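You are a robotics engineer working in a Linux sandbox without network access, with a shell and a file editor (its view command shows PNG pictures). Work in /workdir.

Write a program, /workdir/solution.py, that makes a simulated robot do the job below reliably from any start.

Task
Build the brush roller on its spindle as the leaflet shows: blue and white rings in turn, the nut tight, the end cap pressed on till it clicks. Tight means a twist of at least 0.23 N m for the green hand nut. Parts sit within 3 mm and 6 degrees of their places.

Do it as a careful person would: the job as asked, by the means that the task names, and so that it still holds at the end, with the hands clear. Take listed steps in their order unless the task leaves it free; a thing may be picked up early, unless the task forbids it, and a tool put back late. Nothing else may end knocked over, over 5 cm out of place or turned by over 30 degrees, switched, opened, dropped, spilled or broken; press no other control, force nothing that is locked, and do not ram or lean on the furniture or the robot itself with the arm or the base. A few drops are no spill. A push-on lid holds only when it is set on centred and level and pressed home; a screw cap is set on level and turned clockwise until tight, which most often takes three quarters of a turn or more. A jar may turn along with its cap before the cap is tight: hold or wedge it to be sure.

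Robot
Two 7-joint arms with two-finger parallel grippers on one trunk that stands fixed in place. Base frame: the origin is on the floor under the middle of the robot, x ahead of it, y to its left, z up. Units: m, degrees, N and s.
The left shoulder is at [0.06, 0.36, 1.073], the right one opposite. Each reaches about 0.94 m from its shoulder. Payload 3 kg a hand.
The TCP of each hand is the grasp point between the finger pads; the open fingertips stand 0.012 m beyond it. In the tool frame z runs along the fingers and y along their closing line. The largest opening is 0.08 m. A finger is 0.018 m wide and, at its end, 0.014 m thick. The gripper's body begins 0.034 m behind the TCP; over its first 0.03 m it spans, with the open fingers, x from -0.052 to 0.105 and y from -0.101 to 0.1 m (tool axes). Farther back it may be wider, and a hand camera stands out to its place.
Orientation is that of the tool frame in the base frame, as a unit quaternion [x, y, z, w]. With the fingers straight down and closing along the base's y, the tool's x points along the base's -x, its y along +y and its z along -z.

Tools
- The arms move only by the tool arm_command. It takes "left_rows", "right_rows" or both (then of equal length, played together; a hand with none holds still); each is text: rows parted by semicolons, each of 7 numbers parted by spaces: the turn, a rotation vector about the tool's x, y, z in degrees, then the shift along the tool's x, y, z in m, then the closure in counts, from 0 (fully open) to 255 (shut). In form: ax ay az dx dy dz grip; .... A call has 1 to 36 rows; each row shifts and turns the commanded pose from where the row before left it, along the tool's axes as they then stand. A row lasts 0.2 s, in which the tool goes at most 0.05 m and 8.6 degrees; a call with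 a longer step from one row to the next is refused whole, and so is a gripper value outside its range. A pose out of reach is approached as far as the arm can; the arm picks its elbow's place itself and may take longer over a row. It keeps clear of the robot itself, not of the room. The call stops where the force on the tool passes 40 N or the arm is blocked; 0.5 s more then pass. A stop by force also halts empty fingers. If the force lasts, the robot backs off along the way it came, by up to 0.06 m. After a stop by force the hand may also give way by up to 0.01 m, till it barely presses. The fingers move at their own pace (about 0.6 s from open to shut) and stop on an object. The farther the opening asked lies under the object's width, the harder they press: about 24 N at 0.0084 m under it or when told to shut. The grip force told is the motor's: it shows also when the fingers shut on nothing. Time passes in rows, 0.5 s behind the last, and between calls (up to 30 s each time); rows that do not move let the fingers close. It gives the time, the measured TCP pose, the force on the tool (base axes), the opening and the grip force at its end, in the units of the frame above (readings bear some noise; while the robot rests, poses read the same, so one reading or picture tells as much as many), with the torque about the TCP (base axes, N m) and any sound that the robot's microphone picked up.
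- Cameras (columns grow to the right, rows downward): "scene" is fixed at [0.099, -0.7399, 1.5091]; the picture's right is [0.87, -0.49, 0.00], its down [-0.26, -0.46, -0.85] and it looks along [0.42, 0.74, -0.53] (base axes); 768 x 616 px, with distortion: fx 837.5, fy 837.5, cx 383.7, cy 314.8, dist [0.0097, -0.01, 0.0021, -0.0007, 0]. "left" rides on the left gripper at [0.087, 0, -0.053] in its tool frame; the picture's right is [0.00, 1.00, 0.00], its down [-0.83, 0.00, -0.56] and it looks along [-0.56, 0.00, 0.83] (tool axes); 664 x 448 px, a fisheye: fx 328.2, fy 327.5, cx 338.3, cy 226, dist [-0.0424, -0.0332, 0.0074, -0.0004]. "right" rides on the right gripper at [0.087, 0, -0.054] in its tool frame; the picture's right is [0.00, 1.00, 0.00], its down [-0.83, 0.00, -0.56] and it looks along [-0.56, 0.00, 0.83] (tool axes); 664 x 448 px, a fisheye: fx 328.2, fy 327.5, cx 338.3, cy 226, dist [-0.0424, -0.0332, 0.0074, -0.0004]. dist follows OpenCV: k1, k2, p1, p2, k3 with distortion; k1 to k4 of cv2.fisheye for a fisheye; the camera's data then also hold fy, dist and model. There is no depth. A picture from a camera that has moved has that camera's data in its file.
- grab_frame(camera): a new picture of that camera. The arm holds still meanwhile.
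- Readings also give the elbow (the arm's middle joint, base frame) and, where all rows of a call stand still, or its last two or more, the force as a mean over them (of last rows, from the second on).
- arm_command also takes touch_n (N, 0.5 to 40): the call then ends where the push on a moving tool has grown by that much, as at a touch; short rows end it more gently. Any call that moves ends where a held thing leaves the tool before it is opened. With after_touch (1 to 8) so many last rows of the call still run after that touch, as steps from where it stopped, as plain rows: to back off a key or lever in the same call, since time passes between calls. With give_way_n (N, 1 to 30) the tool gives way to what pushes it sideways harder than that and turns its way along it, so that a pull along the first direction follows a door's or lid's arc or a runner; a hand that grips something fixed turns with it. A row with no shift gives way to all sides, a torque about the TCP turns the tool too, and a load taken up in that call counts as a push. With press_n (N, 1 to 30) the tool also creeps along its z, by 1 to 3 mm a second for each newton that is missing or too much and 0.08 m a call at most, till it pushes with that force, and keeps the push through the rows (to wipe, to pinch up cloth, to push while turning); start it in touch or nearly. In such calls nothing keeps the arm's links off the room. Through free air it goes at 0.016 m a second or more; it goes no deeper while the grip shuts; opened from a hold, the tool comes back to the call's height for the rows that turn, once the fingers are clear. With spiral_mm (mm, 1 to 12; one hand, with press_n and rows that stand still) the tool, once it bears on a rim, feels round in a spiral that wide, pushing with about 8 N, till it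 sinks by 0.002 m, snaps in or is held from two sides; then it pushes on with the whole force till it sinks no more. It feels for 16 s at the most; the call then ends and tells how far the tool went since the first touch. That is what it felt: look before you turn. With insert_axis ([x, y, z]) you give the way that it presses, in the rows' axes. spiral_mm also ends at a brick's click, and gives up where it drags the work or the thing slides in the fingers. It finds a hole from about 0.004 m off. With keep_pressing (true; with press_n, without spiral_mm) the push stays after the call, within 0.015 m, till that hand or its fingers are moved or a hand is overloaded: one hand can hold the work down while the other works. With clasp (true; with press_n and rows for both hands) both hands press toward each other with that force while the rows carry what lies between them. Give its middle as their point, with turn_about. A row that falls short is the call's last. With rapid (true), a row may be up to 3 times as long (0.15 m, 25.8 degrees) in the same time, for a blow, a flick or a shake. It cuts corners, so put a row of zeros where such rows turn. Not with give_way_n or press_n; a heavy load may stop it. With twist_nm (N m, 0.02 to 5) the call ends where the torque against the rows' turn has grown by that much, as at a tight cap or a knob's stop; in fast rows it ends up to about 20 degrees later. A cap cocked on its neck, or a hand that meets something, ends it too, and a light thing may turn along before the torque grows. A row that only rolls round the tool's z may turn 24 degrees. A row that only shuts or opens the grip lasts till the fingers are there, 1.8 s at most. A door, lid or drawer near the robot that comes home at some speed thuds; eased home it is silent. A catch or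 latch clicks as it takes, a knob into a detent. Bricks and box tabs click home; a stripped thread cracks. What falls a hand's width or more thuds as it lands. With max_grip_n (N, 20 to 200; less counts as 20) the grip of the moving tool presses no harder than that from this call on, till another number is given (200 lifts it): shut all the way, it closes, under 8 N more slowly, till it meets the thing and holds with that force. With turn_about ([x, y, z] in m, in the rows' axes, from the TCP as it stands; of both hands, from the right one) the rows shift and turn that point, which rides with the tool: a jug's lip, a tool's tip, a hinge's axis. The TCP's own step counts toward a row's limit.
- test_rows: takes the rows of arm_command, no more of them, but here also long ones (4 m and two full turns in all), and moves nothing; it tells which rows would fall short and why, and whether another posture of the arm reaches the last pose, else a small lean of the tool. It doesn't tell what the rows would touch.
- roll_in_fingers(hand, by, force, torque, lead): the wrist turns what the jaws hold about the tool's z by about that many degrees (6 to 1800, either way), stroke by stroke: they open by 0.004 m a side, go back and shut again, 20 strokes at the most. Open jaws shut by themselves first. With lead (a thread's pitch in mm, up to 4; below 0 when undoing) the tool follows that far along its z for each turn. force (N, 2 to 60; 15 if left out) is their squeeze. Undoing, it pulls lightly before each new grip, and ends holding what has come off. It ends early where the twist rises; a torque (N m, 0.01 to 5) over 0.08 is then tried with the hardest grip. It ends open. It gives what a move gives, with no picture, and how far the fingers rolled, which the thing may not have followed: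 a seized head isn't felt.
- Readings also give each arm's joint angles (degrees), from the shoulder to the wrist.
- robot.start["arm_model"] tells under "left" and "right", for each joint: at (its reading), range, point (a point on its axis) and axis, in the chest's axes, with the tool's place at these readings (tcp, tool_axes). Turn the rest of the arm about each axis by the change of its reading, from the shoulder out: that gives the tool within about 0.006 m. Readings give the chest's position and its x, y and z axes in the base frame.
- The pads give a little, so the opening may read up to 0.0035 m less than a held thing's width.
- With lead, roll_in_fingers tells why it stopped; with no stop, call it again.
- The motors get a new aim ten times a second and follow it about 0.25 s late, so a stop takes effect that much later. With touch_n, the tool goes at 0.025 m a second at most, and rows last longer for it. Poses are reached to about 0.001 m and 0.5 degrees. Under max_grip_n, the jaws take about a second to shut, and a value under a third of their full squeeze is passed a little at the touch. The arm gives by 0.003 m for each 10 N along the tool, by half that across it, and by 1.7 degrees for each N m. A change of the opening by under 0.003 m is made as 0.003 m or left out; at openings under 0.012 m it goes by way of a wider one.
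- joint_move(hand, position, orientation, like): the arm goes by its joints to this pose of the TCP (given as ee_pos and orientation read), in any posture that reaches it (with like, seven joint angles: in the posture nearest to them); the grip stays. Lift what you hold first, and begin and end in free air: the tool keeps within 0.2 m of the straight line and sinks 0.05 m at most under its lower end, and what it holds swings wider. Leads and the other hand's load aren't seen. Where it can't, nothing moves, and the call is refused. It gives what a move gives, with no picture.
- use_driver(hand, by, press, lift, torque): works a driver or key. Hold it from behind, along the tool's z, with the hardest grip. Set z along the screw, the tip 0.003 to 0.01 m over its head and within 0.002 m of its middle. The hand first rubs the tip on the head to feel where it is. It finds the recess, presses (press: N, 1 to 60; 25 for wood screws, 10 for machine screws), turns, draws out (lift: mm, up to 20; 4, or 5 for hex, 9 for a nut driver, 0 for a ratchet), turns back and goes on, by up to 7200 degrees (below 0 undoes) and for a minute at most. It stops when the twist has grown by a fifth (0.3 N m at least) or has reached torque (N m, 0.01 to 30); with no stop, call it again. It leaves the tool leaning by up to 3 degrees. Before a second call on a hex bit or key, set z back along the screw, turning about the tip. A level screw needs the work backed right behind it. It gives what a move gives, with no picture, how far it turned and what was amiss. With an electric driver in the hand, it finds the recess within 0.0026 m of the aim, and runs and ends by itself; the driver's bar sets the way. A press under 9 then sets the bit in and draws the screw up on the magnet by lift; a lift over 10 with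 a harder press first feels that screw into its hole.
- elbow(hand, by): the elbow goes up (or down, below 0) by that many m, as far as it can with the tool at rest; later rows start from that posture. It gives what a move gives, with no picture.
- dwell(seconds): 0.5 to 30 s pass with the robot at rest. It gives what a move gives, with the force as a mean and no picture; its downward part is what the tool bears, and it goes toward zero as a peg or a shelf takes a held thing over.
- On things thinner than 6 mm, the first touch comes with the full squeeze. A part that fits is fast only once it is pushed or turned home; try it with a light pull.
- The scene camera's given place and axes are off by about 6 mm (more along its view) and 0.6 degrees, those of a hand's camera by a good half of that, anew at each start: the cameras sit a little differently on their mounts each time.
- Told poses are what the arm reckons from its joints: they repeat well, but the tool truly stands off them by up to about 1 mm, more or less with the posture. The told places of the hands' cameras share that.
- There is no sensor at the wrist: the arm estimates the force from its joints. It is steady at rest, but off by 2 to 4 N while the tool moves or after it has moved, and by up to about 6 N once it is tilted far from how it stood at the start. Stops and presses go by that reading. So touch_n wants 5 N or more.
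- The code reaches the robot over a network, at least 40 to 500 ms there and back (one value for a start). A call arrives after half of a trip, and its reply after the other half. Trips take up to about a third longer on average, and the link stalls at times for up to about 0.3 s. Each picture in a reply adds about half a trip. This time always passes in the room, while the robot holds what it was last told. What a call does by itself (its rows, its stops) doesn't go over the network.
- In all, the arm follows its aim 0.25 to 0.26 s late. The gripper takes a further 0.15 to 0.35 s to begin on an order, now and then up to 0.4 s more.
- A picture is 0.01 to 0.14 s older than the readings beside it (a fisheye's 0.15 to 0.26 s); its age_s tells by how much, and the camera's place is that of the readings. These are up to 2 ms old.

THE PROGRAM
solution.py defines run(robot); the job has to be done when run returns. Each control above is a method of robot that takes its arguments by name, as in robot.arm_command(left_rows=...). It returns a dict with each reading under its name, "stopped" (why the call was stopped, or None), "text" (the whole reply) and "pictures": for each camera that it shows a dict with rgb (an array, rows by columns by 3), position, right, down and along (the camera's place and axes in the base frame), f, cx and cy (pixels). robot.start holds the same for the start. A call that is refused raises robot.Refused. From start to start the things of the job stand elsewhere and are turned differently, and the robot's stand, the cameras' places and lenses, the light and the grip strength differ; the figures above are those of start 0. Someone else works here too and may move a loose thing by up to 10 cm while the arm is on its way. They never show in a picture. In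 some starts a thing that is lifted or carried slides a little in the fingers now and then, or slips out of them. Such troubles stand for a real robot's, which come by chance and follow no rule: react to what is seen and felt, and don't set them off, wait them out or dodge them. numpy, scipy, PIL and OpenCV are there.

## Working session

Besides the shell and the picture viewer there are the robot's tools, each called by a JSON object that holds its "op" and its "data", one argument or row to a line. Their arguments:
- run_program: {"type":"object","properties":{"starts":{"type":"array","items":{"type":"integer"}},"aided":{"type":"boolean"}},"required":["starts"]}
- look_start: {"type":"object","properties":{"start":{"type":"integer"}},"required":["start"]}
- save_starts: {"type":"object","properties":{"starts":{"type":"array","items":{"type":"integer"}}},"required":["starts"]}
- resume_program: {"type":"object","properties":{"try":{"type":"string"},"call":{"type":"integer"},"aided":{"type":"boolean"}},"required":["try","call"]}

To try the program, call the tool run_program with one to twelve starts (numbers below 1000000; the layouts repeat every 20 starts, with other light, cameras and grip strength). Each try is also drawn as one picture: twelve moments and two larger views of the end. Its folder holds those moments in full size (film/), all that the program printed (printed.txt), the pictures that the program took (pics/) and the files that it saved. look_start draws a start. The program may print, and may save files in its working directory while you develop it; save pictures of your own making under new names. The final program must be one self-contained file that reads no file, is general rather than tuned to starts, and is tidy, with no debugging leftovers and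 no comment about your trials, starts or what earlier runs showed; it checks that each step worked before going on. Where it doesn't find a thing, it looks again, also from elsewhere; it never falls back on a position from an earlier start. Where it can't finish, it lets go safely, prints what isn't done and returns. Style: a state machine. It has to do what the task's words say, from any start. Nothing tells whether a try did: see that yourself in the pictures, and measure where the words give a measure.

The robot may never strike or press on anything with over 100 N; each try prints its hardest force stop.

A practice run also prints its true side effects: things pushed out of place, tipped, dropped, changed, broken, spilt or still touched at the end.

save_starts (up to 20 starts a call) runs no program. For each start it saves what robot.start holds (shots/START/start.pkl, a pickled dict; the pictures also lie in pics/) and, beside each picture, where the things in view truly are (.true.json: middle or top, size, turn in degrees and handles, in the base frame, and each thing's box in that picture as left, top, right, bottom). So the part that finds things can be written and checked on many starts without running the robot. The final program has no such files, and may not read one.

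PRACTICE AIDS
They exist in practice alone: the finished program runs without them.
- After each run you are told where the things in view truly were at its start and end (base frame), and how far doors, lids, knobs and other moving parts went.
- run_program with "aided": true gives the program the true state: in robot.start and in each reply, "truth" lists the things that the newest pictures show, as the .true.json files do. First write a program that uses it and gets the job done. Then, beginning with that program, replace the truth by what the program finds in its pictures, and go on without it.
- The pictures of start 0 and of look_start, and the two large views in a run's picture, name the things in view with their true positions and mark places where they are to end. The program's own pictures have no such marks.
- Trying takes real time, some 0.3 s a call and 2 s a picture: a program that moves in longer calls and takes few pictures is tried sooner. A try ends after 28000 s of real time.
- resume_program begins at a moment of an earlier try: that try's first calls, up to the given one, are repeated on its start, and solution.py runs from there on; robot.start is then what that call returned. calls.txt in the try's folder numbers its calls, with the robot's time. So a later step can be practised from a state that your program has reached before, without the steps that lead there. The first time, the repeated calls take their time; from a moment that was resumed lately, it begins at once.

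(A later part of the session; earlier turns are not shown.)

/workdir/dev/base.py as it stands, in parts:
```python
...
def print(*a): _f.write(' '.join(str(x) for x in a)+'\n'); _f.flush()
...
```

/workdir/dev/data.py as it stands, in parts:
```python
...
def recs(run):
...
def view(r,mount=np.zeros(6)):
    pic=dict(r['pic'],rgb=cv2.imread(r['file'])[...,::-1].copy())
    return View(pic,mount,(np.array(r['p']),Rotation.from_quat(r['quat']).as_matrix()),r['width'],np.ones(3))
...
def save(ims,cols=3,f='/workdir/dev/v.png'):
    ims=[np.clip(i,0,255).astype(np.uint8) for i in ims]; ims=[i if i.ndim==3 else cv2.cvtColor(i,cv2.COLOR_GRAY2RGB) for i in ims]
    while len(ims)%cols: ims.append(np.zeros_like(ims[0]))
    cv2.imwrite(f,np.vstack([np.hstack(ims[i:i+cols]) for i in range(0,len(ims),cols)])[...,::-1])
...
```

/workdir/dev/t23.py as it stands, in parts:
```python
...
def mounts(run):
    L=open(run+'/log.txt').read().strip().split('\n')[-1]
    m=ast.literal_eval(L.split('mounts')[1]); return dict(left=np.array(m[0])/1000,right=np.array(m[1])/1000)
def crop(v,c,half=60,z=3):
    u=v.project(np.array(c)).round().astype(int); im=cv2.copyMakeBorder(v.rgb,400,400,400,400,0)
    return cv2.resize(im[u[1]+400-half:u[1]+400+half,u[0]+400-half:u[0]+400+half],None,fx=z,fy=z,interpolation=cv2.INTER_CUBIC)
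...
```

```bash
cd /workdir/dev && cat src/c_survey.py; cat wrap.py rec.py inj1.py build.sh sumlog.py tnut.py ed.py data.py; ls ../runs | tail -40
```

```text
# ---------------------------------------------------------------- surveying the table

CELL = 0.002
LEAFLET_WIDTH, LEAFLET_HEIGHT, CLOTH_GIVE = 0.41, 0.35, 0.02
PLAN = np.dstack(np.mgrid[0.3:1.0:CELL, -0.7:0.8:CELL])
BOARD_COLOUR = np.array([143.0, 158.0, 152.0])
TINTS = np.array([[-0.10, -0.04], [0.035, -0.115], [0.01, -0.04], [0, 0.01]])  # board, table, white rings, black disc


def at_height(plan, z):
    return np.dstack([plan, np.broadcast_to(z, plan.shape[:2])])


def plan_picture(views, points, hides=None):
    """The median colour of each point over the views that show it; NaN where none does."""
    layers = np.array([view.colours(points) for view in views])
    for layer, view in zip(layers, views):
        layer[~view.sees(points) | (hides(view.origin, points) if hides else False)] = np.nan
    middle = np.isfinite(layers).sum(0, keepdims=True) // 2
    return np.take_along_axis(np.sort(layers, axis=0), middle, 0)[0]


def tint(colours):
    """Red and blue against green, whatever the brightness."""
    shade = np.log(colours + 3)
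    return shade[..., [0, 2]] - shade[..., [1]]


def hue_and_saturation(colours):
    hsv = cv2.cvtColor(np.nan_to_num(colours).reshape(-1, 1, 3), cv2.COLOR_RGB2HSV).reshape(colours.shape)
    return hsv[..., 0], hsv[..., 1]


def colour_of(kind, colours):
    """Which of the colours are those of a kind of part."""
    if SHAPES[kind].hues:
        hue, saturation = hue_and_saturation(colours)
        low, high = SHAPES[kind].hues
        return ((hue - low) % 360 < high - low) & (saturation > 0.28)
    distances = np.linalg.norm(tint(np.nan_to_num(colours))[..., None, :] - TINTS, axis=-1)
    grey = (distances.min(-1) < 0.1) & (distances.argmin(-1) >= 2)
    return grey & (colours.mean(-1) > 95 if kind == "white" else colours.mean(-1) < 135)


def balance(view, room):
    """Sets a view's white balance by the board, if it shows enough of it."""
    points = room.bare_board()
    points = points[view.sees(points)]
    if len(points) > 400:
        view.gain = view.gain * BOARD_COLOUR / np.median(view.colours(points), axis=0)


def find_rectangle(picture, plan, half, period):
    """Where, and how turned, a rectangle stands out most from the picture round it."""
    cell = plan[1, 0, 0] - plan[0, 0, 0]
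    reach = int((np.linalg.norm(half) + 0.02) / cell)
    offsets = at_height(np.dstack(np.mgrid[-reach:reach + 1, -reach:reach + 1]) * cell, 0.0)
    found = []
    for yaw in np.arange(-period / 2, period / 2, 3):
        outside = rectangle_distance(offsets, 0, yaw, half)
        kernel = -np.sign(outside) * (np.abs(outside) < 0.02)
        response = cv2.filter2D(picture.astype(np.float32), -1, kernel - (kernel != 0) * kernel.sum() / np.abs(kernel).sum())
        found.append((response.max(), yaw, *plan.reshape(-1, 2)[response.argmax()]))
    _, yaw, x, y = max(found)
    return x, y, yaw


def find_board(views, height):
    plan = PLAN[::2, ::2]
    greenness = []
    for view in views:
        redness = tint(plan_picture([view], at_height(plan, height)))[..., 0]
        greenness.append(np.nan_to_num(np.clip(np.nanmedian(redness) - redness, -0.1, 0.1)))
    x, y, yaw = find_rectangle(np.sum(greenness, axis=0), plan, BOARD_HALF, 180)

    def outline(x, view):
        return slab_outline(Stand(x[:3], x[3]), BOARD_HALF, -BOARD_THICKNESS - BOARD_BEVEL, -BOARD_BEVEL, view.origin, (1.0, 0.3))

    x, quality = fit_edges(outline, [x, y, height, yaw], [0.006, 0.006, 0.012, 1.5], views, (5, 2.5, 1.2, 0.7))
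    return Stand(x[:3], x[3]), quality


def stand_outline(stand, eye, bare_from):
    return joined([plate_outline(stand, eye), spindle_outline(stand, eye, bare_from)])


def find_stand(views, room):
    """Finds the square plate on the board, then which way the shaft's corners point."""
    plan = PLAN[::2, ::2]
    points = at_height(plan, room.board.foot[2] + PLATE_TOP)
    not_board = np.linalg.norm(tint(plan_picture(views, points)) - TINTS[0], axis=-1) > 0.06
    x, y, yaw = find_rectangle(not_board & (room.outside_board(points) < -0.01), plan, (PLATE_HALF, PLATE_HALF), 90)

    def outline(x, view):
        return stand_outline(Stand(np.r_[x[:2], room.board.foot[2]], x[2]), view.origin, room.stack)

    x, quality = max((fit_edges(outline, [x, y, yaw + quarter], [0.003, 0.003, 2], views, (3, 1.5, 0.7)) for quarter in (0, 90)),
                     key=lambda fit: fit[1])
    return Stand(np.r_[x[:2], room.board.foot[2]], x[2]), quality


def find_leaflet(cloud, room):
    """A box behind the leaflet's face, which is the steep plane on which most of the raised points lie."""
    cloud = cloud[(cloud[:, 2] > room.table + 0.025) & (room.outside_board(cloud) > 0.01) & (room.outside_board(cloud) < 0.3)]
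    best, rng = np.zeros(len(cloud), bool), np.random.default_rng(0)
    for _ in range(300 if len(cloud) > 20 else 0):
        a, b, c = rng.choice(cloud, 3, replace=False)
        normal = unit(np.cross(b - a, c - a))
        on_plane = np.abs((cloud - a) @ normal) < 0.004
        if 0.2 < abs(normal[2]) < 0.8 and on_plane.sum() > best.sum():
            best = on_plane
    if best.sum() < 15:
        return None
    middle = cloud[best].mean(0)
    normal = np.linalg.svd(cloud[best] - middle, full_matrices=False)[2][2]
    normal = normal * np.sign(normal[2])
    sideways = unit(np.cross(UP, normal))
    axes = np.array([sideways, np.cross(normal, sideways), normal]).T
    span = np.sort((cloud[best] - middle) @ sideways)
    span = max((span[(span >= end) & (span < end + LEAFLET_WIDTH)] for end in span), key=len)
    half = np.array([LEAFLET_WIDTH - (span[-1] - span[0]) / 2, LEAFLET_HEIGHT, 0.15])
    return middle + axes @ [(span[0] + span[-1]) / 2, (room.table - middle[2]) / axes[2, 1], -half[2]], axes, half


def cloth_points(views, cloth, room):
    """Points that fill the cloths, as high as all views allow them to be."""
    columns = PLAN[::3, ::3][cloth[::3, ::3]]
    points, standing = [np.empty((0, 3))], np.ones(len(columns), bool)
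    for z in room.table + np.arange(0.004, 0.11, 0.008) if len(columns) else ():
        layer = np.c_[columns, np.full(len(columns), z)]
        standing &= sum(view.sees(layer) & (hue_and_saturation(view.colours(layer))[1] < 0.22) for view in views) < 2
        points.append(layer[standing] - UP * CLOTH_GIVE)
    return np.vstack(points)


def map_surroundings(views, cloud, room):
    """Notes how far the table reaches, and the leaflet and the cloths on it."""
    picture = plan_picture(views, at_height(PLAN, room.table))
    bright = cv2.morphologyEx((picture.max(-1) > 135).astype(np.uint8), cv2.MORPH_OPEN, np.ones((7, 7)))
    rim = max(cv2.findContours(bright, cv2.RETR_EXTERNAL, cv2.CHAIN_APPROX_SIMPLE)[0], key=cv2.contourArea)
    top = cv2.fillConvexPoly(np.zeros_like(bright), cv2.boxPoints(cv2.minAreaRect(rim)).round().astype(np.int32), 1)
    room.ground = cv2.erode(top, np.ones((5, 5))) > 0
    coloured = ((hue_and_saturation(picture)[1] > 0.33) & room.ground).astype(np.uint8)
    cloth = cv2.dilate(cv2.morphologyEx(coloured, cv2.MORPH_OPEN, np.ones((31, 31))), np.ones((41, 41))) & coloured > 0
    room.cloths = cKDTree(cloth_points(views, cloth, room))
    room.leaflet = find_leaflet(cloud, room)
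    room.ground &= ~cloth & (room.outside_leaflet(at_height(PLAN, room.table + 0.008)) > 0)


def track_stand(views, room):
    """The stand as its plate shows it in the views, None if it is no longer near its place."""
    def outline(x, view):
        return plate_outline(Stand(np.r_[x[:2], room.stand.foot[2]], x[2]), view.origin)

    x, quality = fit_edges(outline, [*room.stand.foot[:2], room.stand.yaw], [0.003, 0.003, 3], views, (3, 1.5, 0.7))
    if quality < 0.2:
        return None
    moved = np.linalg.norm(x[:2] - room.stand.foot[:2]) > 0.003
    return Stand(np.r_[x[:2], room.stand.foot[2]] if moved else room.stand.foot, x[2])


def find_stud(views, room):
    """The stand as its stud shows it from close by, None unless the plate bears that out."""
    stand = track_stand(views, room)
    if stand is None:
        return None
    stud, quality = fit_spindle(stand, views, room.stack)
    return stud if quality > 0.2 and np.linalg.norm(stud.foot - stand.foot) < 0.005 else None


# ---- dev only
import time as _time, traceback as _tb
def _r(v,n=1): return np.round(np.asarray(v,float)*1000,n).tolist()
def _near(robot,kind,c):
    T=[t for t in robot.truth or [] if kind in t['name'].replace('brush','') and 'stand' not in t['name'] and 'board' not in t['name']]
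    if not T: return ''
    t=min(T,key=lambda t:np.linalg.norm(np.array(t['centre'])-c)); return f"err={_r(c-np.array(t['centre']))} tilt={t['tilt']}"
def _d(p): return None if p is None else f"{p.kind} {p.centre.round(4).tolist()} tilt={angle(p.axis,UP):.0f} q={p.quality:.2f}"
INJECT={}
def run(robot):
    robot=Recorder(robot); G=globals(); job=Job(robot); log=robot.log
    def spy(name,show):
        f=G[name]
        def g(*a,**k):
            t=_time.time(); x=f(*a,**k); s=show(x,*a)
            if s: log(f'   {name} {_time.time()-t:.1f}s',s)
            return x
        G[name]=g
    spy('identify',lambda x,k,s,v,r:f"{_d(x)} {_near(robot,k,x.centre)} {str(x.note).replace('np.float64','').replace('(','').replace(')','') if len(x.note)>1 else ''}" if x else f'no {k} {s.round(3)}')
    spy('find_on_spindle',lambda x,k,v,r:f"{_d(x)} like={likeness(x,v):.2f} proud={_r(x.centre[2]-x.shape.height/2-r.stand.foot[2]-r.stack)} {_near(robot,k,x.centre)}" if x else 'NONE')
    spy('fit_spindle',lambda x,s,*a:f"{x[0].foot.round(4).tolist()} q={x[1]:.2f} shift={_r(x[0].foot-s.foot)}")
    spy('track_stand',lambda x,v,r:f"{x.foot.round(4).tolist()} yaw={x.yaw:.1f}" if x else 'NONE')
    spy('plan_put_down',lambda g,*a:f'{g.p.round(3)}' if g else 'NONE')
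    spy('find_stud',lambda x,*a:'' if x else 'NONE')
    spy('find_stand',lambda x,v,r:f"{x[0].foot.round(4).tolist()} yaw={x[0].yaw:.1f} q={x[1]:.2f}")
    spy('still_there',lambda x,*a:'' if x else 'GONE')
    spy('fit_part',lambda x,p,v,s,t,fr=None:f"held {_r(x.centre)} d={_r(x.centre-p.centre)} pitch={angle(x.axis,p.axis):.1f} q={x.quality:.2f} {_near(robot,p.kind,x.carried_to(*v[-1].tool).centre)}" if fr is tool_frame else '')
    spy('plan_grasp',lambda g,p,*a:f"{_d(p)} -> "+(f"{g.hand.name} yaw={bearing(g.R[:,1])-90:.0f} lean={np.degrees(np.arctan2(g.R[:,0]@p.axis,-g.R[:,2]@p.axis)):.0f} open={g.opening:.3f} cost={g.cost:.1f} put={g.put_lean}" if g else 'NONE'))
    class Runs(Counter):
        def __setitem__(s,k,v):
            super().__setitem__(k,v); robot.tag=f'{job.step} {ORDER[min(job.step,13)]} {k}'; log('=====',robot.tag,v)
    G['Counter0']=Counter
    class J(Job):
        def __setattr__(s,k,v): object.__setattr__(s,k,Runs() if k=='runs' else v)
    def hooked(name):
        f=getattr(Job,name)
        def g(s):
            r=INJECT['hook'](s,name,s.runs[name]); return r or f(s)
        g.__name__=name; setattr(J,name,g)
    for name in 'survey search choose approach take withdraw shift lost align thread release check tighten press_cap next_part'.split() if INJECT else (): hooked(name)
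    job=J(robot)
    try: job.run()
    except Exception: log(_tb.format_exc()); raise
    finally: log('runs',robot.n,'t',robot.last['t'],'mounts',[_r(h.mount) for h in job.hands])
import pickle as _pk, os as _os
class Recorder:
    """dev only: wraps the robot, logs calls, saves pictures with truth"""
    def __init__(s,robot):
        s._r=robot; s.start=robot.start; s.Refused=robot.Refused; s.last=robot.start; s.n=0; s.tag=''; s.truth=robot.start.get('truth')
        s.f=open('log.txt','w'); s.pk=open('views.pk','wb')
        _pk.dump({k:v for k,v in robot.start.items() if k!='pictures'},open('start.pk','wb'))
    def log(s,*a): s.f.write(' '.join(str(x) for x in a)+'\n'); s.f.flush()
    def __getattr__(s,name):
        fn=getattr(s._r,name)
        def call(**kw):
            s.n+=1
            try: L=fn(**kw)
            except s.Refused as e:
                s.log(f'#{s.n} {name} REFUSED {e}'); raise
            if name=='grab_frame':
                h=kw['camera']; s.truth=L.get('truth'); pic={k:v for k,v in L['pictures'][h].items() if k!='rgb'}
                rec=dict(n=s.n,tag=s.tag,hand=h,pic=pic,truth=s.truth)
                if h!='scene': rec.update(p=s.last[h+'_ee_pos'],quat=s.last[h+'_orientation'],width=s.last[h+'_width'])
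                _pk.dump(rec,s.pk); s.pk.flush(); s.log(f'#{s.n} look {h[0]} {s.tag}')
            elif 't' in L:
                s.last=L; h=kw.get('hand') or ('left' if 'left_rows' in kw else 'right' if 'right_rows' in kw else 'left')
                e=Rotation.from_matrix(Rotation.from_quat(L[h+'_orientation']).as_matrix()@FINGERS_DOWN.T).as_euler('ZYX',degrees=True)
                o={k:(np.round(v,3).tolist() if not isinstance(v,str) else v) for k,v in kw.items() if 'rows' not in k and k not in('hand','like','position','orientation')}
                x=[l for l in L['text'].split('\n') if not l.startswith(('left_','right_','t:','chest','hardest','stops so','stopped')) and 'joints allow' not in l]
                s.log(f"#{s.n} {L['t']:.0f}s {h[0]} {name[:4] if name!='arm_command' else ''}{o or ''} p={L[h+'_ee_pos']} e={e.round(1).tolist()} F={L[h+'_force']} Mz={L[h+'_moment'][2]} w={L[h+'_width']} g={L[h+'_grasp_force']}",('STOP '+L['stopped'].split('):')[-1].split(';')[0]) if L['stopped'] else '',x or '')
            return L
        return call

def _hook(job,state,n,S={'todo':[2,1,12,13]}):
    if state=='choose' and 'on' not in S:
        if not S['todo']: return job.finish
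        S['on']=1; job.step=S['todo'].pop(0); job.runs=Counter(); job.runs['search']+=1
        k=job.kind; p=min([p for p in job.room.parts if p.kind==k],key=lambda p:p.centre[0])
        S['p']=p
        if k in ONE_WAY_UP: p.axes=p.flipped().axes
        else:
            # lay it on its rim
            g=best_grasp(replace(p,kind=p.kind),lambda part,room,search:((f[0],f[1],R,f[2],-30) for R in [pointing_down(y,52) for y in range(-180,180,10)] if (f:=clear_pose(p,R,room,search))),WIDE,job.hands,Room_without(job.room,p),())
            if g: job.grasp,job.part=g,p; return job.approach
    if state=='choose' and job.kind not in ONE_WAY_UP:
        up=[p for p in job.room.parts if p.kind==job.kind and p.tilt>50]
        if up and (g:=plan_grasp(up[0],job.hands,job.room)): job.grasp,job.part=g,up[0]; return job.approach
        del S['on']; return job.choose
    if state=='align':
        job.set_down(job.grasp); del S['on']; return job.choose
def Room_without(room,p):
    import copy; r=copy.copy(room); r.parts=[q for q in room.parts if q is not p]; return r
INJECT['hook']=_hook
#!/bin/bash
# build.sh [dev [extra.py]]
cd /workdir/dev
if [ "$1" = dev ]; then cat src/*.py rec.py wrap.py $2 > ../solution.py; else cat src/*.py > ../solution.py; fi
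python -m pyflakes ../solution.py 2>/dev/null | head; python -c "import ast;ast.parse(open('/workdir/solution.py').read())"; wc -l ../solution.py
import sys,re,glob,ast,numpy as np
STD='choose approach take withdraw align thread release check'.split()
for run in sorted(glob.glob('/workdir/runs/'+sys.argv[1])):
    try: L=open(run+'/log.txt').read().split('\n')
    except FileNotFoundError: continue
    print('##',run.split('/')[-1],L[-2][:150] if L[-2].startswith('runs') else 'NO END')
    steps={}; cur=None; q={}; stops={}
    for l in L:
        if l.startswith('====='):
            _,i,k,s,n=l.split(); cur=(int(i),k); steps.setdefault(cur,[]).append(s)
        elif l.startswith('   '):
            w=l.split(); m=re.search(r'q=([\d.]+)',l)
            if m and w[0]!='plan_grasp': q.setdefault(w[0],[]).append((float(m.group(1)),cur[1]))
            if w[0]=='find_on_spindle' and 'proud' in l: q.setdefault('proud',[]).append(float(re.search(r'proud=([-\d.]+)',l).group(1))); q.setdefault('like',[]).append((float(re.search(r'like=([-\d.]+)',l).group(1)),cur[1]))
            if w[0]=='fit_part':
                d=ast.literal_eval(re.search(r'd=(\[.*?\])',l).group(1))
                if max(map(abs,d))>2.5: steps[cur].append(f'(slid {d})')
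            if 'NONE' in l or 'GONE' in l: steps[cur].append(f'({w[0]} none)')
        elif ('STOP' in l or 'REFUSED' in l) and cur:
            t=l.split('STOP')[-1].strip()
            t={'the force on the tool ch':'touch','it sank and bears again,':'sank','the twist at the wrist r':'torque','the held thing left the ':'LEFT'}.get(t[:24],t[:60])
            z=re.search(r'p=\[.*?, .*?, (.*?)\]',l); steps[cur].append(f"[{l.split()[0]} {t} {z.group(1) if z else ''}]")
        if 'snap' in l or 'crack' in l: steps[cur].append('[snap]' if 'snap' in l else '[CRACK]')
        if 'Traceback' in l: print('\n'.join(L[L.index(l):]))
    for (i,k),s in steps.items():
        t=' '.join(s).replace('choose approach take withdraw align','A').replace('thread release check','B').replace(' next_part','').replace('survey ','',1)
        if t not in('A B','finish'): print('  ',i,k,t)
    print('   min',{k:min(v) for k,v in q.items() if k!='proud'},'proud',q.get('proud'))
from data import *
for run in runs(sys.argv[1]):
    R=recs(run); out=[]
    for r in R:
        if r['tag'].startswith(('12 nut check','12 nut tighten','13 cap align')):
            T=[t for t in r['truth'] or [] if 'nut' in t['name']]
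            if T and T[0]['centre'][2]>0.9: out.append((T[0]['yaw'],T[0]['centre'][2]))
    S=[t['yaw'] for t in R[-1]['truth'] or [] if 'stand' in t['name']]
    if out: print(run[-12:],out[0],out[-1],'turned',(out[0][0]-out[-1][0]+180)%360-180,'stand',S)
def edit(p,pairs):
    p='/workdir/dev/'+p; s=open(p).read()
    for a,b in pairs:
        if isinstance(a,tuple):
            i=s.index(a[0]); j=s.index(a[1],i) if a[1] else len(s); s=s[:i]+b+s[j:]
        else:
            assert s.count(a)>=1,(p,a); s=s.replace(a,b)
    open(p,'w').write(s)
import glob,pickle,os,time,sys
from truth import *
_src=os.path.dirname(os.path.abspath(__file__))+'/src/'
for _f in sorted(glob.glob(_src+'*.py')): exec(compile(open(_f).read(),_f,'exec'))
np.set_printoptions(precision=4,suppress=True,linewidth=170)
def kind(n): return [k for k in SHAPES if k in n.replace('brush','')][0]
def recs(run):
    out=[]
    with open(f'{run}/views.pk','rb') as g:
        while True:
            try: out.append(pickle.load(g))
            except EOFError: break
    fs=sorted(glob.glob(f'{run}/pics/*.png'),key=lambda f:int(os.path.basename(f).split('_')[0]))
    fs=[f for f in fs if not os.path.basename(f).startswith('000')]
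    for r,f in zip(out,fs[len(fs)-len(out):] if len(fs)>len(out) else fs): r['file']=f
    return [r for r in out if 'file' in r]
def view(r,mount=np.zeros(6)):
    pic=dict(r['pic'],rgb=cv2.imread(r['file'])[...,::-1].copy())
    return View(pic,mount,(np.array(r['p']),Rotation.from_quat(r['quat']).as_matrix()),r['width'],np.ones(3))
def layout(run): return int(run.rstrip('/').split('start')[-1])%20
def save(ims,cols=3,f='/workdir/dev/v.png'):
    ims=[np.clip(i,0,255).astype(np.uint8) for i in ims]; ims=[i if i.ndim==3 else cv2.cvtColor(i,cv2.COLOR_GRAY2RGB) for i in ims]
    while len(ims)%cols: ims.append(np.zeros_like(ims[0]))
    cv2.imwrite(f,np.vstack([np.hstack(ims[i:i+cols]) for i in range(0,len(ims),cols)])[...,::-1])
def surveys(run):
    """calibrated survey views, cached mounts"""
    R=[r for r in recs(run) if r['tag']=='survey']; f=f'{run}/mount.pk'
    V={h:[view(r) for r in R if r['hand']==h] for h in('left','right')}
    if os.path.exists(f): M=pickle.load(open(f,'rb'))
    else: M={h:calibrate(V[h]) for h in V}; pickle.dump(M,open(f,'wb'))
    for h in V:
        for v in V[h]: v.remount(M[h][0])
    return V,M
def runs(pattern='*'): return [r for r in sorted(glob.glob('/workdir/runs/'+pattern)) if os.path.exists(r+'/views.pk') and os.path.getsize(r+'/views.pk')>0]
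def parts_of(T): return [t for t in T if 'tilt' in t and not any(w in t['name'] for w in('stand','board','leaflet','towel','bucket','shirt'))]
def true_part(t,foot):
    c=np.array(t['centre']); ax=about_z(t['yaw']+30)
    if t['tilt'] and c[2]<0.8:
        d=c-foot; o=np.abs(d[:2])-BOARD_HALF; i=np.argmax(o); e=np.zeros(3); e[i]=np.sign(d[i]); a=np.radians(t['tilt'])
        ax=swing(UP,UP*np.cos(a)+e*np.sin(a))@ax
    return Part(kind(t['name']),c,ax)
def true_foot(run):
    for r in recs(run):
        for t in r['truth'] or []:
            if 'stand' in t['name']: return np.array([*t['centre'][:2],0.75])
    for t in things(layout(run)):
        if 'stand' in t['name']: return np.array([*t['centre'][:2],0.75])
002_start12
003_start0
004_start5
005_start9
006_start20
006_start26
006_start31
006_start37
007_start1
007_start11
007_start12
008_start40
008_start43
008_start46
008_start57
009_start12
009_start20
009_start43
009_start57
010_start20
011_start20
012_start43
012_start57
012_start66
012_start69
012_start71
012_start79
013_start71
014_start20
014_start43
014_start66
```

```bash
cd /workdir/runs && grep -n -B6 -A6 REFUSED 014_start66/log.txt | cut -c1-330 | head -70; echo; grep -n -B4 -A3 REFUSED 014_start43/log.txt | cut -c1-330 | head -40
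```

```text
62-#38 75s l {'touch_n': 7} p=[0.5478, 0.2228, 0.7668] e=[59.8, 52.1, 0.0] F=[1.7, -0.1, -0.2] Mz=-0.15 w=0.0671 g=0.1  
63-#39 77s l  p=[0.5476, 0.2228, 0.7665] e=[59.9, 52.0, 0.0] F=[1.6, -0.1, -0.2] Mz=-0.12 w=0.0546 g=25.0  
64-===== 1 blue withdraw 1
65-#40 79s l  p=[0.5472, 0.223, 1.0617] e=[59.8, 52.0, 0.1] F=[2.4, -0.4, -1.1] Mz=-0.11 w=0.0546 g=24.6  
66-===== 1 blue shift 1
67-   plan_put_down 0.0s [0.576 0.216 0.783]
68:#41 joint_move REFUSED it found no way there; nothing moved
69-#42 84s l  p=[0.5766, 0.216, 1.0625] e=[-19.7, -29.7, -0.1] F=[-0.6, 0.4, 1.1] Mz=-0.09 w=0.0546 g=25.0  
70:#43 joint_move REFUSED it found no way there; nothing moved
71-#44 87s l  p=[0.5758, 0.2158, 1.0618] e=[-19.7, -30.3, 0.2] F=[1.5, 1.1, 1.3] Mz=-0.01 w=0.0546 g=24.9  
72-#45 89s l  p=[0.5759, 0.2145, 0.8178] e=[-20.3, -30.1, 0.1] F=[1.3, 1.5, 1.3] Mz=-0.21 w=0.0546 g=24.4  
73-#46 91s l {'touch_n': 7} p=[0.5758, 0.2156, 0.7833] e=[-20.3, -30.1, 0.1] F=[-0.5, 0.2, 3.8] Mz=-0.1 w=0.0546 g=24.7  
74-#47 92s l  p=[0.576, 0.2155, 0.7822] e=[-19.9, -29.7, -0.1] F=[0.4, -0.1, 1.0] Mz=0.01 w=0.0706 g=0.1  
75-#48 94s l  p=[0.5751, 0.2169, 1.0633] e=[-19.7, -30.1, -0.3] F=[0.7, 1.3, 0.4] Mz=-0.19 w=0.0706 g=0.0  
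76-===== 1 blue choose 1

50-===== 1 blue search 1
51-   plan_put_down 0.0s [0.569 0.303 0.785]
52-   plan_put_down 0.0s [ 0.615 -0.112  0.785]
53-===== 1 blue approach 1
54:#31 joint_move REFUSED it found no way there; nothing moved
55-#32 66s r  p=[0.4932, 0.1938, 1.0686] e=[113.7, 29.5, -16.5] F=[-0.4, -1.0, 0.5] Mz=0.14 w=0.067 g=0.1  ['right hand out of reach, approached as far as the arm can: row 18 (row 18: the arm would meet the other arm; short by 0.016 m and 7.0 degrees)']
56:#33 joint_move REFUSED it found no way there; nothing moved
57-#34 67s r  p=[0.4933, 0.1936, 1.0683] e=[113.7, 29.4, -16.4] F=[-0.3, -1.0, 0.5] Mz=0.15 w=0.067 g=0.0  ['right hand out of reach, approached as far as the arm can: row 1 (row 1: the arm would meet the other arm; short by 0.014 m and 6.0 degrees)']
58-===== 1 blue choose 1
59-===== 1 blue choose 2
```

```bash
cd /workdir/runs && grep -h REFUSED */log.txt | sed 's/^#[0-9]* //' | cut -c1-260 | sort | uniq -c; grep -c REFUSED */log.txt
```

```text
      7 joint_move REFUSED it found no way there; nothing moved
004_start5/log.txt:0
005_start9/log.txt:0
006_start20/log.txt:0
006_start26/log.txt:0
006_start31/log.txt:0
006_start37/log.txt:0
007_start1/log.txt:0
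007_start11/log.txt:0
007_start12/log.txt:0
008_start40/log.txt:0
008_start43/log.txt:0
008_start46/log.txt:0
008_start57/log.txt:0
009_start12/log.txt:0
009_start20/log.txt:0
009_start43/log.txt:0
009_start57/log.txt:0
010_start20/log.txt:0
011_start20/log.txt:0
012_start43/log.txt:0
012_start57/log.txt:0
012_start66/log.txt:0
012_start69/log.txt:0
012_start71/log.txt:0
012_start79/log.txt:3
013_start71/log.txt:0
014_start20/log.txt:0
014_start43/log.txt:2
014_start66/log.txt:2
```

```bash
cd /workdir/runs && grep -n -B3 -A3 REFUSED 012_start79/log.txt | cut -c1-330 | head -70; echo; sed -n 76,130p 014_start66/log.txt | cut -c1-250
```

```text
587-===== 12 nut withdraw 1
588-#358 528s r  p=[0.8187, 0.0185, 1.0634] e=[-169.9, 20.1, 0.3] F=[-0.7, -0.3, 0.6] Mz=0.27 w=0.0347 g=42.9  
589-===== 12 nut align 1
590:#359 joint_move REFUSED it found no way there; nothing moved
591-#360 531s r  p=[0.6933, 0.0515, 1.0742] e=[-91.2, 20.0, 0.3] F=[0.0, 0.5, 1.1] Mz=0.17 w=0.0347 g=43.1  ['right hand out of reach, approached as far as the arm can: row 12 (row 12: joint 7 at its end (1 is at the shoulder); short by 0.011 m and 7.0 degrees)']
592-===== 12 nut align 2
593:#361 joint_move REFUSED it found no way there; nothing moved
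594-#362 532s r  p=[0.6931, 0.0514, 1.0738] e=[-91.3, 20.2, 0.3] F=[0.0, 0.6, 1.0] Mz=0.21 w=0.0347 g=43.0  ['right hand out of reach, approached as far as the arm can: row 1 (row 1: joint 7 at its end (1 is at the shoulder); short by 0.012 m and 7.0 degrees)']
595-===== 12 nut align 3
596:#363 joint_move REFUSED it found no way there; nothing moved
597-#364 533s r  p=[0.6931, 0.0514, 1.0738] e=[-91.3, 20.2, 0.3] F=[-0.1, 0.6, 0.8] Mz=0.21 w=0.0347 g=43.1  ['right hand out of reach, approached as far as the arm can: row 1 (row 1: joint 7 at its end (1 is at the shoulder); short by 0.012 m and 7.0 degrees)']
598-===== 12 nut align 4
599-#365 541s r join p=[0.6583, 0.0598, 1.0772] e=[-70.1, 19.8, 0.1] F=[-0.9, 0.7, 0.2] Mz=0.07 w=0.0347 g=43.4  

===== 1 blue choose 1
   plan_put_down 0.1s [0.551 0.268 0.765]
   plan_grasp 0.1s blue [0.5831, 0.2126, 0.7765] tilt=90 q=0.59 -> left yaw=-20 lean=60 open=0.067 cost=-0.5 put=52
===== 1 blue approach 2
#49 97s l join p=[0.5806, 0.2137, 1.062] e=[-20.4, -30.2, 0.3] F=[1.0, 0.5, 1.0] Mz=-0.04 w=0.0706 g=0.2  
===== 1 blue choose 2
   plan_put_down 0.1s [0.551 0.268 0.765]
   plan_grasp 0.1s blue [0.5831, 0.2126, 0.7765] tilt=90 q=0.59 -> left yaw=-20 lean=60 open=0.067 cost=-0.5 put=52
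===== 1 blue approach 3
#50 98s l join p=[0.5805, 0.2137, 1.0619] e=[-20.4, -30.2, 0.3] F=[1.1, 0.6, 1.0] Mz=-0.05 w=0.0706 g=0.0  
===== 1 blue choose 3
   plan_put_down 0.1s [0.551 0.268 0.765]
   plan_grasp 0.1s blue [0.5831, 0.2126, 0.7765] tilt=90 q=0.59 -> left yaw=-20 lean=60 open=0.067 cost=-0.5 put=52
===== 1 blue approach 4
#51 99s l join p=[0.5805, 0.2137, 1.0619] e=[-20.5, -30.2, 0.3] F=[1.0, 0.5, 1.0] Mz=-0.05 w=0.0706 g=0.1  
===== 1 blue choose 4
   plan_put_down 0.1s [0.551 0.268 0.765]
   plan_grasp 0.1s blue [0.5831, 0.2126, 0.7765] tilt=90 q=0.59 -> left yaw=-20 lean=60 open=0.067 cost=-0.5 put=52
===== 1 blue approach 5
#52 100s l join p=[0.5805, 0.2137, 1.0619] e=[-20.4, -30.2, 0.3] F=[1.1, 0.4, 1.0] Mz=-0.04 w=0.0706 g=0.0  
===== 1 blue choose 5
   plan_put_down 0.1s [0.551 0.268 0.765]
   plan_grasp 0.2s blue [0.5831, 0.2126, 0.7765] tilt=90 q=0.59 -> left yaw=-20 lean=60 open=0.067 cost=-0.5 put=52
===== 1 blue approach 6
#53 101s l join p=[0.5805, 0.2137, 1.0619] e=[-20.5, -30.2, 0.3] F=[1.1, 0.5, 0.9] Mz=-0.05 w=0.0706 g=0.0  
===== 1 blue choose 6
   plan_put_down 0.1s [0.551 0.268 0.765]
   plan_grasp 0.1s blue [0.5831, 0.2126, 0.7765] tilt=90 q=0.59 -> left yaw=-20 lean=60 open=0.067 cost=-0.5 put=52
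===== 1 blue approach 7
#54 102s l join p=[0.5805, 0.2137, 1.0619] e=[-20.4, -30.2, 0.3] F=[1.1, 0.5, 1.0] Mz=-0.05 w=0.0706 g=0.0  
===== 1 blue choose 7
   plan_put_down 0.1s [0.551 0.268 0.765]
   plan_grasp 0.1s blue [0.5831, 0.2126, 0.7765] tilt=90 q=0.59 -> left yaw=-20 lean=60 open=0.067 cost=-0.5 put=52
===== 1 blue approach 8
#55 103s l join p=[0.5805, 0.2137, 1.0619] e=[-20.4, -30.2, 0.3] F=[1.0, 0.4, 1.0] Mz=-0.05 w=0.0706 g=0.1  
===== 1 blue choose 8
   plan_put_down 0.1s [0.551 0.268 0.765]
   plan_grasp 0.2s blue [0.5831, 0.2126, 0.7765] tilt=90 q=0.59 -> left yaw=-20 lean=60 open=0.067 cost=-0.5 put=52
===== 1 blue approach 9
#56 104s l join p=[0.5805, 0.2137, 1.0619] e=[-20.4, -30.2, 0.3] F=[1.1, 0.6, 1.0] Mz=-0.06 w=0.0706 g=0.1  
===== 1 blue choose 9
   plan_put_down 0.1s [0.551 0.268 0.765]
   plan_grasp 0.1s blue [0.5831, 0.2126, 0.7765] tilt=90 q=0.59 -> left yaw=-20 lean=60 open=0.067 cost=-0.5 put=52
===== 1 blue approach 10
#57 105s l join p=[0.5805, 0.2137, 1.0619] e=[-20.4, -30.2, 0.3] F=[1.2, 0.4, 1.0] Mz=-0.06 w=0.0706 g=0.2  
===== 1 blue choose 10
   plan_put_down 0.1s [0.551 0.268 0.765]
   plan_grasp 0.1s blue [0.5831, 0.2126, 0.7765] tilt=90 q=0.59 -> left yaw=-20 lean=60 open=0.067 cost=-0.5 put=52
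===== 1 blue approach 11
#58 106s l join p=[0.5805, 0.2137, 1.0619] e=[-20.4, -30.2, 0.3] F=[1.1, 0.5, 1.0] Mz=-0.05 w=0.0706 g=0.1  
===== 1 blue choose 11
   plan_put_down 0.1s [0.551 0.268 0.765]
   plan_grasp 0.1s blue [0.5831, 0.2126, 0.7765] tilt=90 q=0.59 -> left yaw=-20 lean=60 open=0.067 cost=-0.5 put=52
===== 1 blue approach 12
#59 108s l join p=[0.5805, 0.2137, 1.0619] e=[-20.4, -30.2, 0.3] F=[1.1, 0.5, 1.0] Mz=-0.06 w=0.0706 g=0.0  
```

```bash
cd /workdir/dev && cat t23.py | head -40; cat t24.py | head -40; cat t28.py; grep -n "=====\|identify\|plan_grasp" ../runs/014_start20/log.txt | cut -c1-200 | sed -n 1,140p | grep -v "choose\|withdraw\|take" | tail -60
```

```text
from data import *
import ast
def mounts(run):
    L=open(run+'/log.txt').read().strip().split('\n')[-1]
    m=ast.literal_eval(L.split('mounts')[1]); return dict(left=np.array(m[0])/1000,right=np.array(m[1])/1000)
def crop(v,c,half=60,z=3):
    u=v.project(np.array(c)).round().astype(int); im=cv2.copyMakeBorder(v.rgb,400,400,400,400,0)
    return cv2.resize(im[u[1]+400-half:u[1]+400+half,u[0]+400-half:u[0]+400+half],None,fx=z,fy=z,interpolation=cv2.INTER_CUBIC)
if __name__=='__main__':
    run='/workdir/runs/012_start66'; M=mounts(run); R=recs(run)
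    A=[r for r in R if r['tag']=='7 white approach']; print([r['n'] for r in A])
    ims=[crop(view(r,M[r['hand']]),[0.747,-0.016,0.758],150,1.2) for r in A[:5]]
    run='/workdir/runs/012_start69'; M=mounts(run); R=recs(run)
    A=[r for r in R if r['tag']=='13 cap search']
    ims+=[crop(view(r,M[r['hand']]),[0.816,-0.167,0.748],20,9) for r in A[:6]][1:]
    save(ims,5)
from t23 import *
import collections
rng=np.random.default_rng(0)
def room_of(run):
    room=Room(); foot=true_foot(run); room.stand=Stand(foot,0); room.board=Stand(foot.copy(),0); return room
def stack_at(i):
    s=COLLAR_TOP
    for k in ORDER[:i]: s=SHOULDER if k=='disc' else s+SHAPES[k].height
    return s
def approaches(run,kinds):
    """(kind, room, views, true part) of each approach that got to its third look"""
    M=mounts(run); R=recs(run); room=room_of(run); gain={'left':np.ones(3),'right':np.ones(3)}; group=[]
    for r in R:
        i,k,s=r['tag'].split(); 
        v=view(r,M[r['hand']]); v.gain=gain[r['hand']]; balance(v,room); gain[r['hand']]=v.gain
        if s!='approach' or k not in kinds: group=[]; continue
        if r['p'][2]>1.0: group=[]
        group.append(v)
        if len(group)==3:
            T=[true_part(t,room.stand.foot) for t in parts_of(r['truth']) if kind(t['name'])==k]
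            p=min(T,key=lambda p:np.linalg.norm(p.centre-r['p'])); room.stack=stack_at(int(i))
            yield k,room,group,p
if __name__=='__main__':
  S=collections.defaultdict(list)
  for run in runs(sys.argv[1]):
    for k,room,V,p in approaches(run,('white','disc','bush','cap')):
        row=[]
        for v in V:
            s=refined(p,[v],0.003); row+=[s.quality,likeness(s,[v]),np.linalg.norm(s.centre-p.centre)*1000]
        bad=[]
        for j in range(3):
            a=rng.uniform(0,6.3); q=replace(p,centre=p.centre+rng.uniform(0.02,0.07)*np.array([np.cos(a),np.sin(a),0]))
            v=V[j]
            if shows(v,q,room): s=refined(q,[v],0.003); bad.append((round(s.quality,2),round(likeness(s,[v]),2)))
        S[k].append(row)
        if k=='white': print(run[-7:],np.round(row,2),V[2].gain.round(2),str(bad).replace('np.float64',''))
  for k in S: print(k,np.min(S[k],0).round(2),np.max(S[k],0).round(2)[2::3])
from t_plan import *
def diag(i,x,y,mode='rim'):
    hands,r=setup(i); r.parts=[]; r.stack=0.214
    p=settled(Part('cap',r.stand.foot+[x/1000,y/1000,0],about_z(30)@turn([0,np.pi/2 if mode=='rim' else 0,0])),r); r.parts=[p]
    C=Counter(); ex={}
    for cost,pp,R,op,pl in shifting_poses(p,r,DARING):
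        C['poses']+=1
        for h in hands:
            for e in DARING.elbows:
                q=h.arm.posture(pp,R,e)
                if q is None: why='reach'; C[why]+=1; break
                c=r.clearance(h.arm.spheres(q),daring=.85)[1]
                if c.min()<=0: why='arm'; 
                elif not way_down(h,p,r,pp,R,op,q,.85): why='way'
                else: why='ok'
                C[why]+=1; ex.setdefault(why,set()).add((h.name[0],round(bearing(R[:,1])-90),pl))
    print(i,x,y,dict(C)); print('   ',{k:sorted(v)[:14] for k,v in ex.items() if k!='arm'})
for a in [(7,72,2),(17,109,3),(1,124,-4),(1,155,15),(1,178,11),(17,178,-84),(17,40,9)]: diag(*a)
34:   identify 0.5s blue [0.6892, 0.2604, 0.7566] tilt=0 q=0.60 err=[-0.8, 0.4, -1.4] tilt=0 
35:   identify 0.9s blue [0.568, 0.2754, 0.7567] tilt=0 q=0.61 err=[-1.0, 0.4, -1.3] tilt=0 
36:   identify 0.6s blue [0.605, 0.3785, 0.7565] tilt=0 q=0.62 err=[-1.0, 0.5, -1.5] tilt=0 
37:   identify 0.9s spacer [0.7842, -0.0535, 0.7558] tilt=0 q=0.60 err=[0.2, -0.5, -0.2] tilt=0 [0, 0.6, 1.0, 90, 0.52, 0.99, 90, 0.53, 0.99, 90, 0.52, 0.96]
38:   identify 1.5s spacer [0.5229, 0.3786, 0.7449] tilt=0 q=0.57 err=[-1.1, 0.6, -1.1] tilt=0 [0, 0.57, 0.99, 90, 0.48, 0.91, 90, 0.48, 0.92, 90, 0.48, 0.89]
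39:   identify 1.6s spacer [0.7326, 0.4156, 0.7558] tilt=0 q=0.60 err=[-1.4, -0.4, -0.2] tilt=0 [0, 0.6, 1.0, 90, 0.51, 0.96, 90, 0.52, 0.98, 90, 0.51, 0.97]
40:   identify 0.9s spacer [0.8067, 0.085, 0.7544] tilt=0 q=0.60 err=[-0.3, -0.0, -1.6] tilt=0 [0, 0.6, 1.0, 90, 0.5, 0.93, 90, 0.5, 0.94, 90, 0.5, 0.9]
41:   identify 0.3s white [0.5835, 0.0701, 0.7561] tilt=0 q=0.45 err=[-0.5, 0.1, -1.9] tilt=0 
42:   identify 0.4s white [0.5817, -0.0983, 0.756] tilt=0 q=0.44 err=[0.7, -0.3, -2.0] tilt=0 
43:   identify 0.4s disc [0.718, -0.0573, 0.7531] tilt=0 q=0.46 err=[1.0, -0.3, -0.9] tilt=0 
44:   identify 1.0s bush [0.8239, 0.2584, 0.7544] tilt=0 q=0.60 err=[-1.1, 0.4, -1.6] tilt=0 [0, 0.6, 1.0, 0, 0.58, 0.98, 90, 0.48, 0.99, 90, 0.49, 1.0]
45:   identify 0.9s nut [0.7759, 0.0099, 0.7557] tilt=0 q=0.51 err=[0.9, -0.1, -1.3] tilt=0 [0, 0.51, 0.97, 90, 0.35, 0.77, 90, 0.34, 0.82, 90, 0.37, 0.81]
46:   identify 0.8s cap [0.6995, -0.1365, 0.7573] tilt=0 q=0.62 err=[0.5, -0.5, 0.3] tilt=0 [0, 0.62, 1.0, 90, 0.58, 0.99, 90, 0.58, 0.99, 90, 0.58, 0.98]
48:===== 2 spacer search 1
50:===== 1 blue search 1
52:===== 1 blue approach 1
61:   identify 0.2s blue [0.5684, 0.2758, 0.7567] tilt=0 q=0.56 err=[-0.6, 0.8, -1.3] tilt=0 
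67:===== 1 blue shift 1
76:   plan_grasp 0.1s blue [0.6055, 0.2683, 0.7768] tilt=90 q=0.56 -> left yaw=0 lean=66 open=0.067 cost=1.2 put=52
77:===== 1 blue approach 2
85:   identify 0.6s blue [0.6021, 0.2642, 0.7774] tilt=90 q=0.48 err=[-0.9, 0.2, -0.6] tilt=90 [90, 0.48, 0.85, 90, 0.48, 0.85, 90, 0.48, 0.85, 90, 0.27, 0.74]
91:===== 1 blue shift 2
100:===== 12 nut search 1
102:   plan_grasp 1.2s nut [0.7759, 0.0099, 0.7557] tilt=180 q=0.51 -> right yaw=10 lean=150 open=0.047 cost=1.5 put=52
103:===== 12 nut approach 1
112:   identify 0.1s nut [0.7757, 0.009, 0.7573] tilt=0 q=0.50 err=[0.7, -1.0, 0.3] tilt=0 
118:===== 12 nut shift 1
127:   plan_grasp 0.1s nut [0.6273, -0.0124, 0.7669] tilt=90 q=0.50 -> left yaw=-60 lean=66 open=0.047 cost=5.0 put=52
128:===== 12 nut approach 2
134:   identify 0.0s no nut [ 0.634 -0.016  0.739]
138:===== 12 nut search 2
153:   identify 1.0s nut [0.6334, -0.0141, 0.7672] tilt=90 q=0.52 err=[1.4, -2.1, -0.8] tilt=90 [0, 0.47, 0.81, 90, 0.52, 1.0, 90, 0.47, 0.97, 90, 0.5, 0.99]
156:   plan_grasp 0.1s nut [0.6334, -0.0141, 0.7672] tilt=90 q=0.52 -> right yaw=-49 lean=74 open=0.047 cost=4.2 put=52
157:===== 12 nut approach 3
166:   identify 0.5s nut [0.6333, -0.0162, 0.7677] tilt=90 q=0.47 err=[1.3, -4.2, -0.3] tilt=90 [90, 0.47, 0.99, 90, 0.46, 0.99, 90, 0.46, 0.99, 90, 0.46, 0.99]
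171:   plan_grasp 0.1s nut [0.6333, -0.0162, 0.7677] tilt=90 q=0.47 -> left yaw=-59 lean=66 open=0.047 cost=4.9 put=52
172:===== 12 nut approach 4
181:   identify 0.5s nut [0.6334, -0.0147, 0.7671] tilt=90 q=0.47 err=[1.4, -2.7, -0.9] tilt=90 [90, 0.47, 1.0, 90, 0.47, 1.0, 90, 0.46, 1.0, 0, 0.29, 0.9]
187:===== 12 nut shift 2
195:   plan_grasp 0.3s nut [0.6999, 0.3551, 0.7567] tilt=0 q=0.47 -> left yaw=0 lean=-0 open=0.051 cost=0.0 put=None
196:===== 12 nut approach 5
204:   identify 0.4s nut [0.6993, 0.3581, 0.754] tilt=0 q=0.48 err=[-1.7, 1.1, -3.0] tilt=180 [0, 0.48, 1.0, 90, 0.25, 0.93, 90, 0.23, 0.88, 90, 0.28, 0.88]
210:===== 12 nut align 1
218:===== 13 cap search 1
220:   plan_grasp 0.9s cap [0.6995, -0.1365, 0.7573] tilt=180 q=0.62 -> right yaw=20 lean=150 open=0.028 cost=0.2 put=52
221:===== 13 cap approach 1
231:   identify 0.4s cap [0.7, -0.1369, 0.7571] tilt=0 q=0.61 err=[1.0, -0.9, 0.1] tilt=0 [0, 0.61, 1.0, 90, 0.55, 1.0, 90, 0.49, 1.0, 90, 0.51, 1.0]
237:===== 13 cap shift 1
246:   plan_grasp 0.2s cap [0.6198, -0.0265, 0.7574] tilt=90 q=0.61 -> left yaw=-60 lean=74 open=0.028 cost=6.4 put=52
247:===== 13 cap approach 2
256:   identify 0.4s cap [0.6222, -0.0257, 0.7577] tilt=90 q=0.63 err=[-0.8, 2.3, -0.3] tilt=90 [0, 0.61, 1.0, 90, 0.52, 1.0, 90, 0.51, 1.0, 90, 0.63, 1.0]
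262:===== 13 cap shift 2
270:   plan_grasp 0.3s cap [0.6395, 0.4264, 0.7567] tilt=0 q=0.63 -> left yaw=30 lean=-0 open=0.032 cost=0.3 put=None
271:===== 13 cap approach 3
278:   identify 0.2s cap [0.6445, 0.4303, 0.757] tilt=0 q=0.53 err=[-0.5, 1.3, -0.0] tilt=180 [0, 0.53, 1.0, 90, 0.52, 1.0, 90, 0.44, 1.0, 90, 0.44, 1.0]
282:   plan_grasp 0.2s cap [0.6445, 0.4303, 0.757] tilt=0 q=0.53 -> left yaw=20 lean=0 open=0.032 cost=0.1 put=None
283:===== 13 cap approach 4
291:   identify 0.3s cap [0.6437, 0.4299, 0.7583] tilt=0 q=0.57 err=[-1.3, 0.9, 1.3] tilt=180 [0, 0.57, 1.0, 90, 0.54, 1.0, 90, 0.45, 1.0, 90, 0.47, 1.0]
297:===== 13 cap align 1
304:===== 13 cap finish 1
```

```bash
cd /workdir/dev && cat > t29.py <<'EOF'
from t23 import *
ims=[]
for run in ['/workdir/runs/014_start20','/workdir/runs/014_start43']:
    M=mounts(run); R=recs(run)
    for k in ('nut','cap'):
        A=[r for r in R if r['tag'].endswith(k+' approach')]
        # last view of each approach
        for i,r in enumerate(A):
            if r['p'][2]<0.81:
                T=[t for t in r['truth'] if k in t['name']]
                if not T: continue
                t=T[0]; im=crop(view(r,M[r['hand']]),t['centre'],55 if k=='nut' else 33,1.8 if k=='nut' else 3)
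                im=cv2.resize(im,(198,198)); cv2.putText(im,f"{t['tilt']} n{r['n']}",(3,14),0,0.5,(255,255,0),1); ims.append(im)
print(len(ims)); save(ims,6)
EOF
python t29.py
```

```text
14
```

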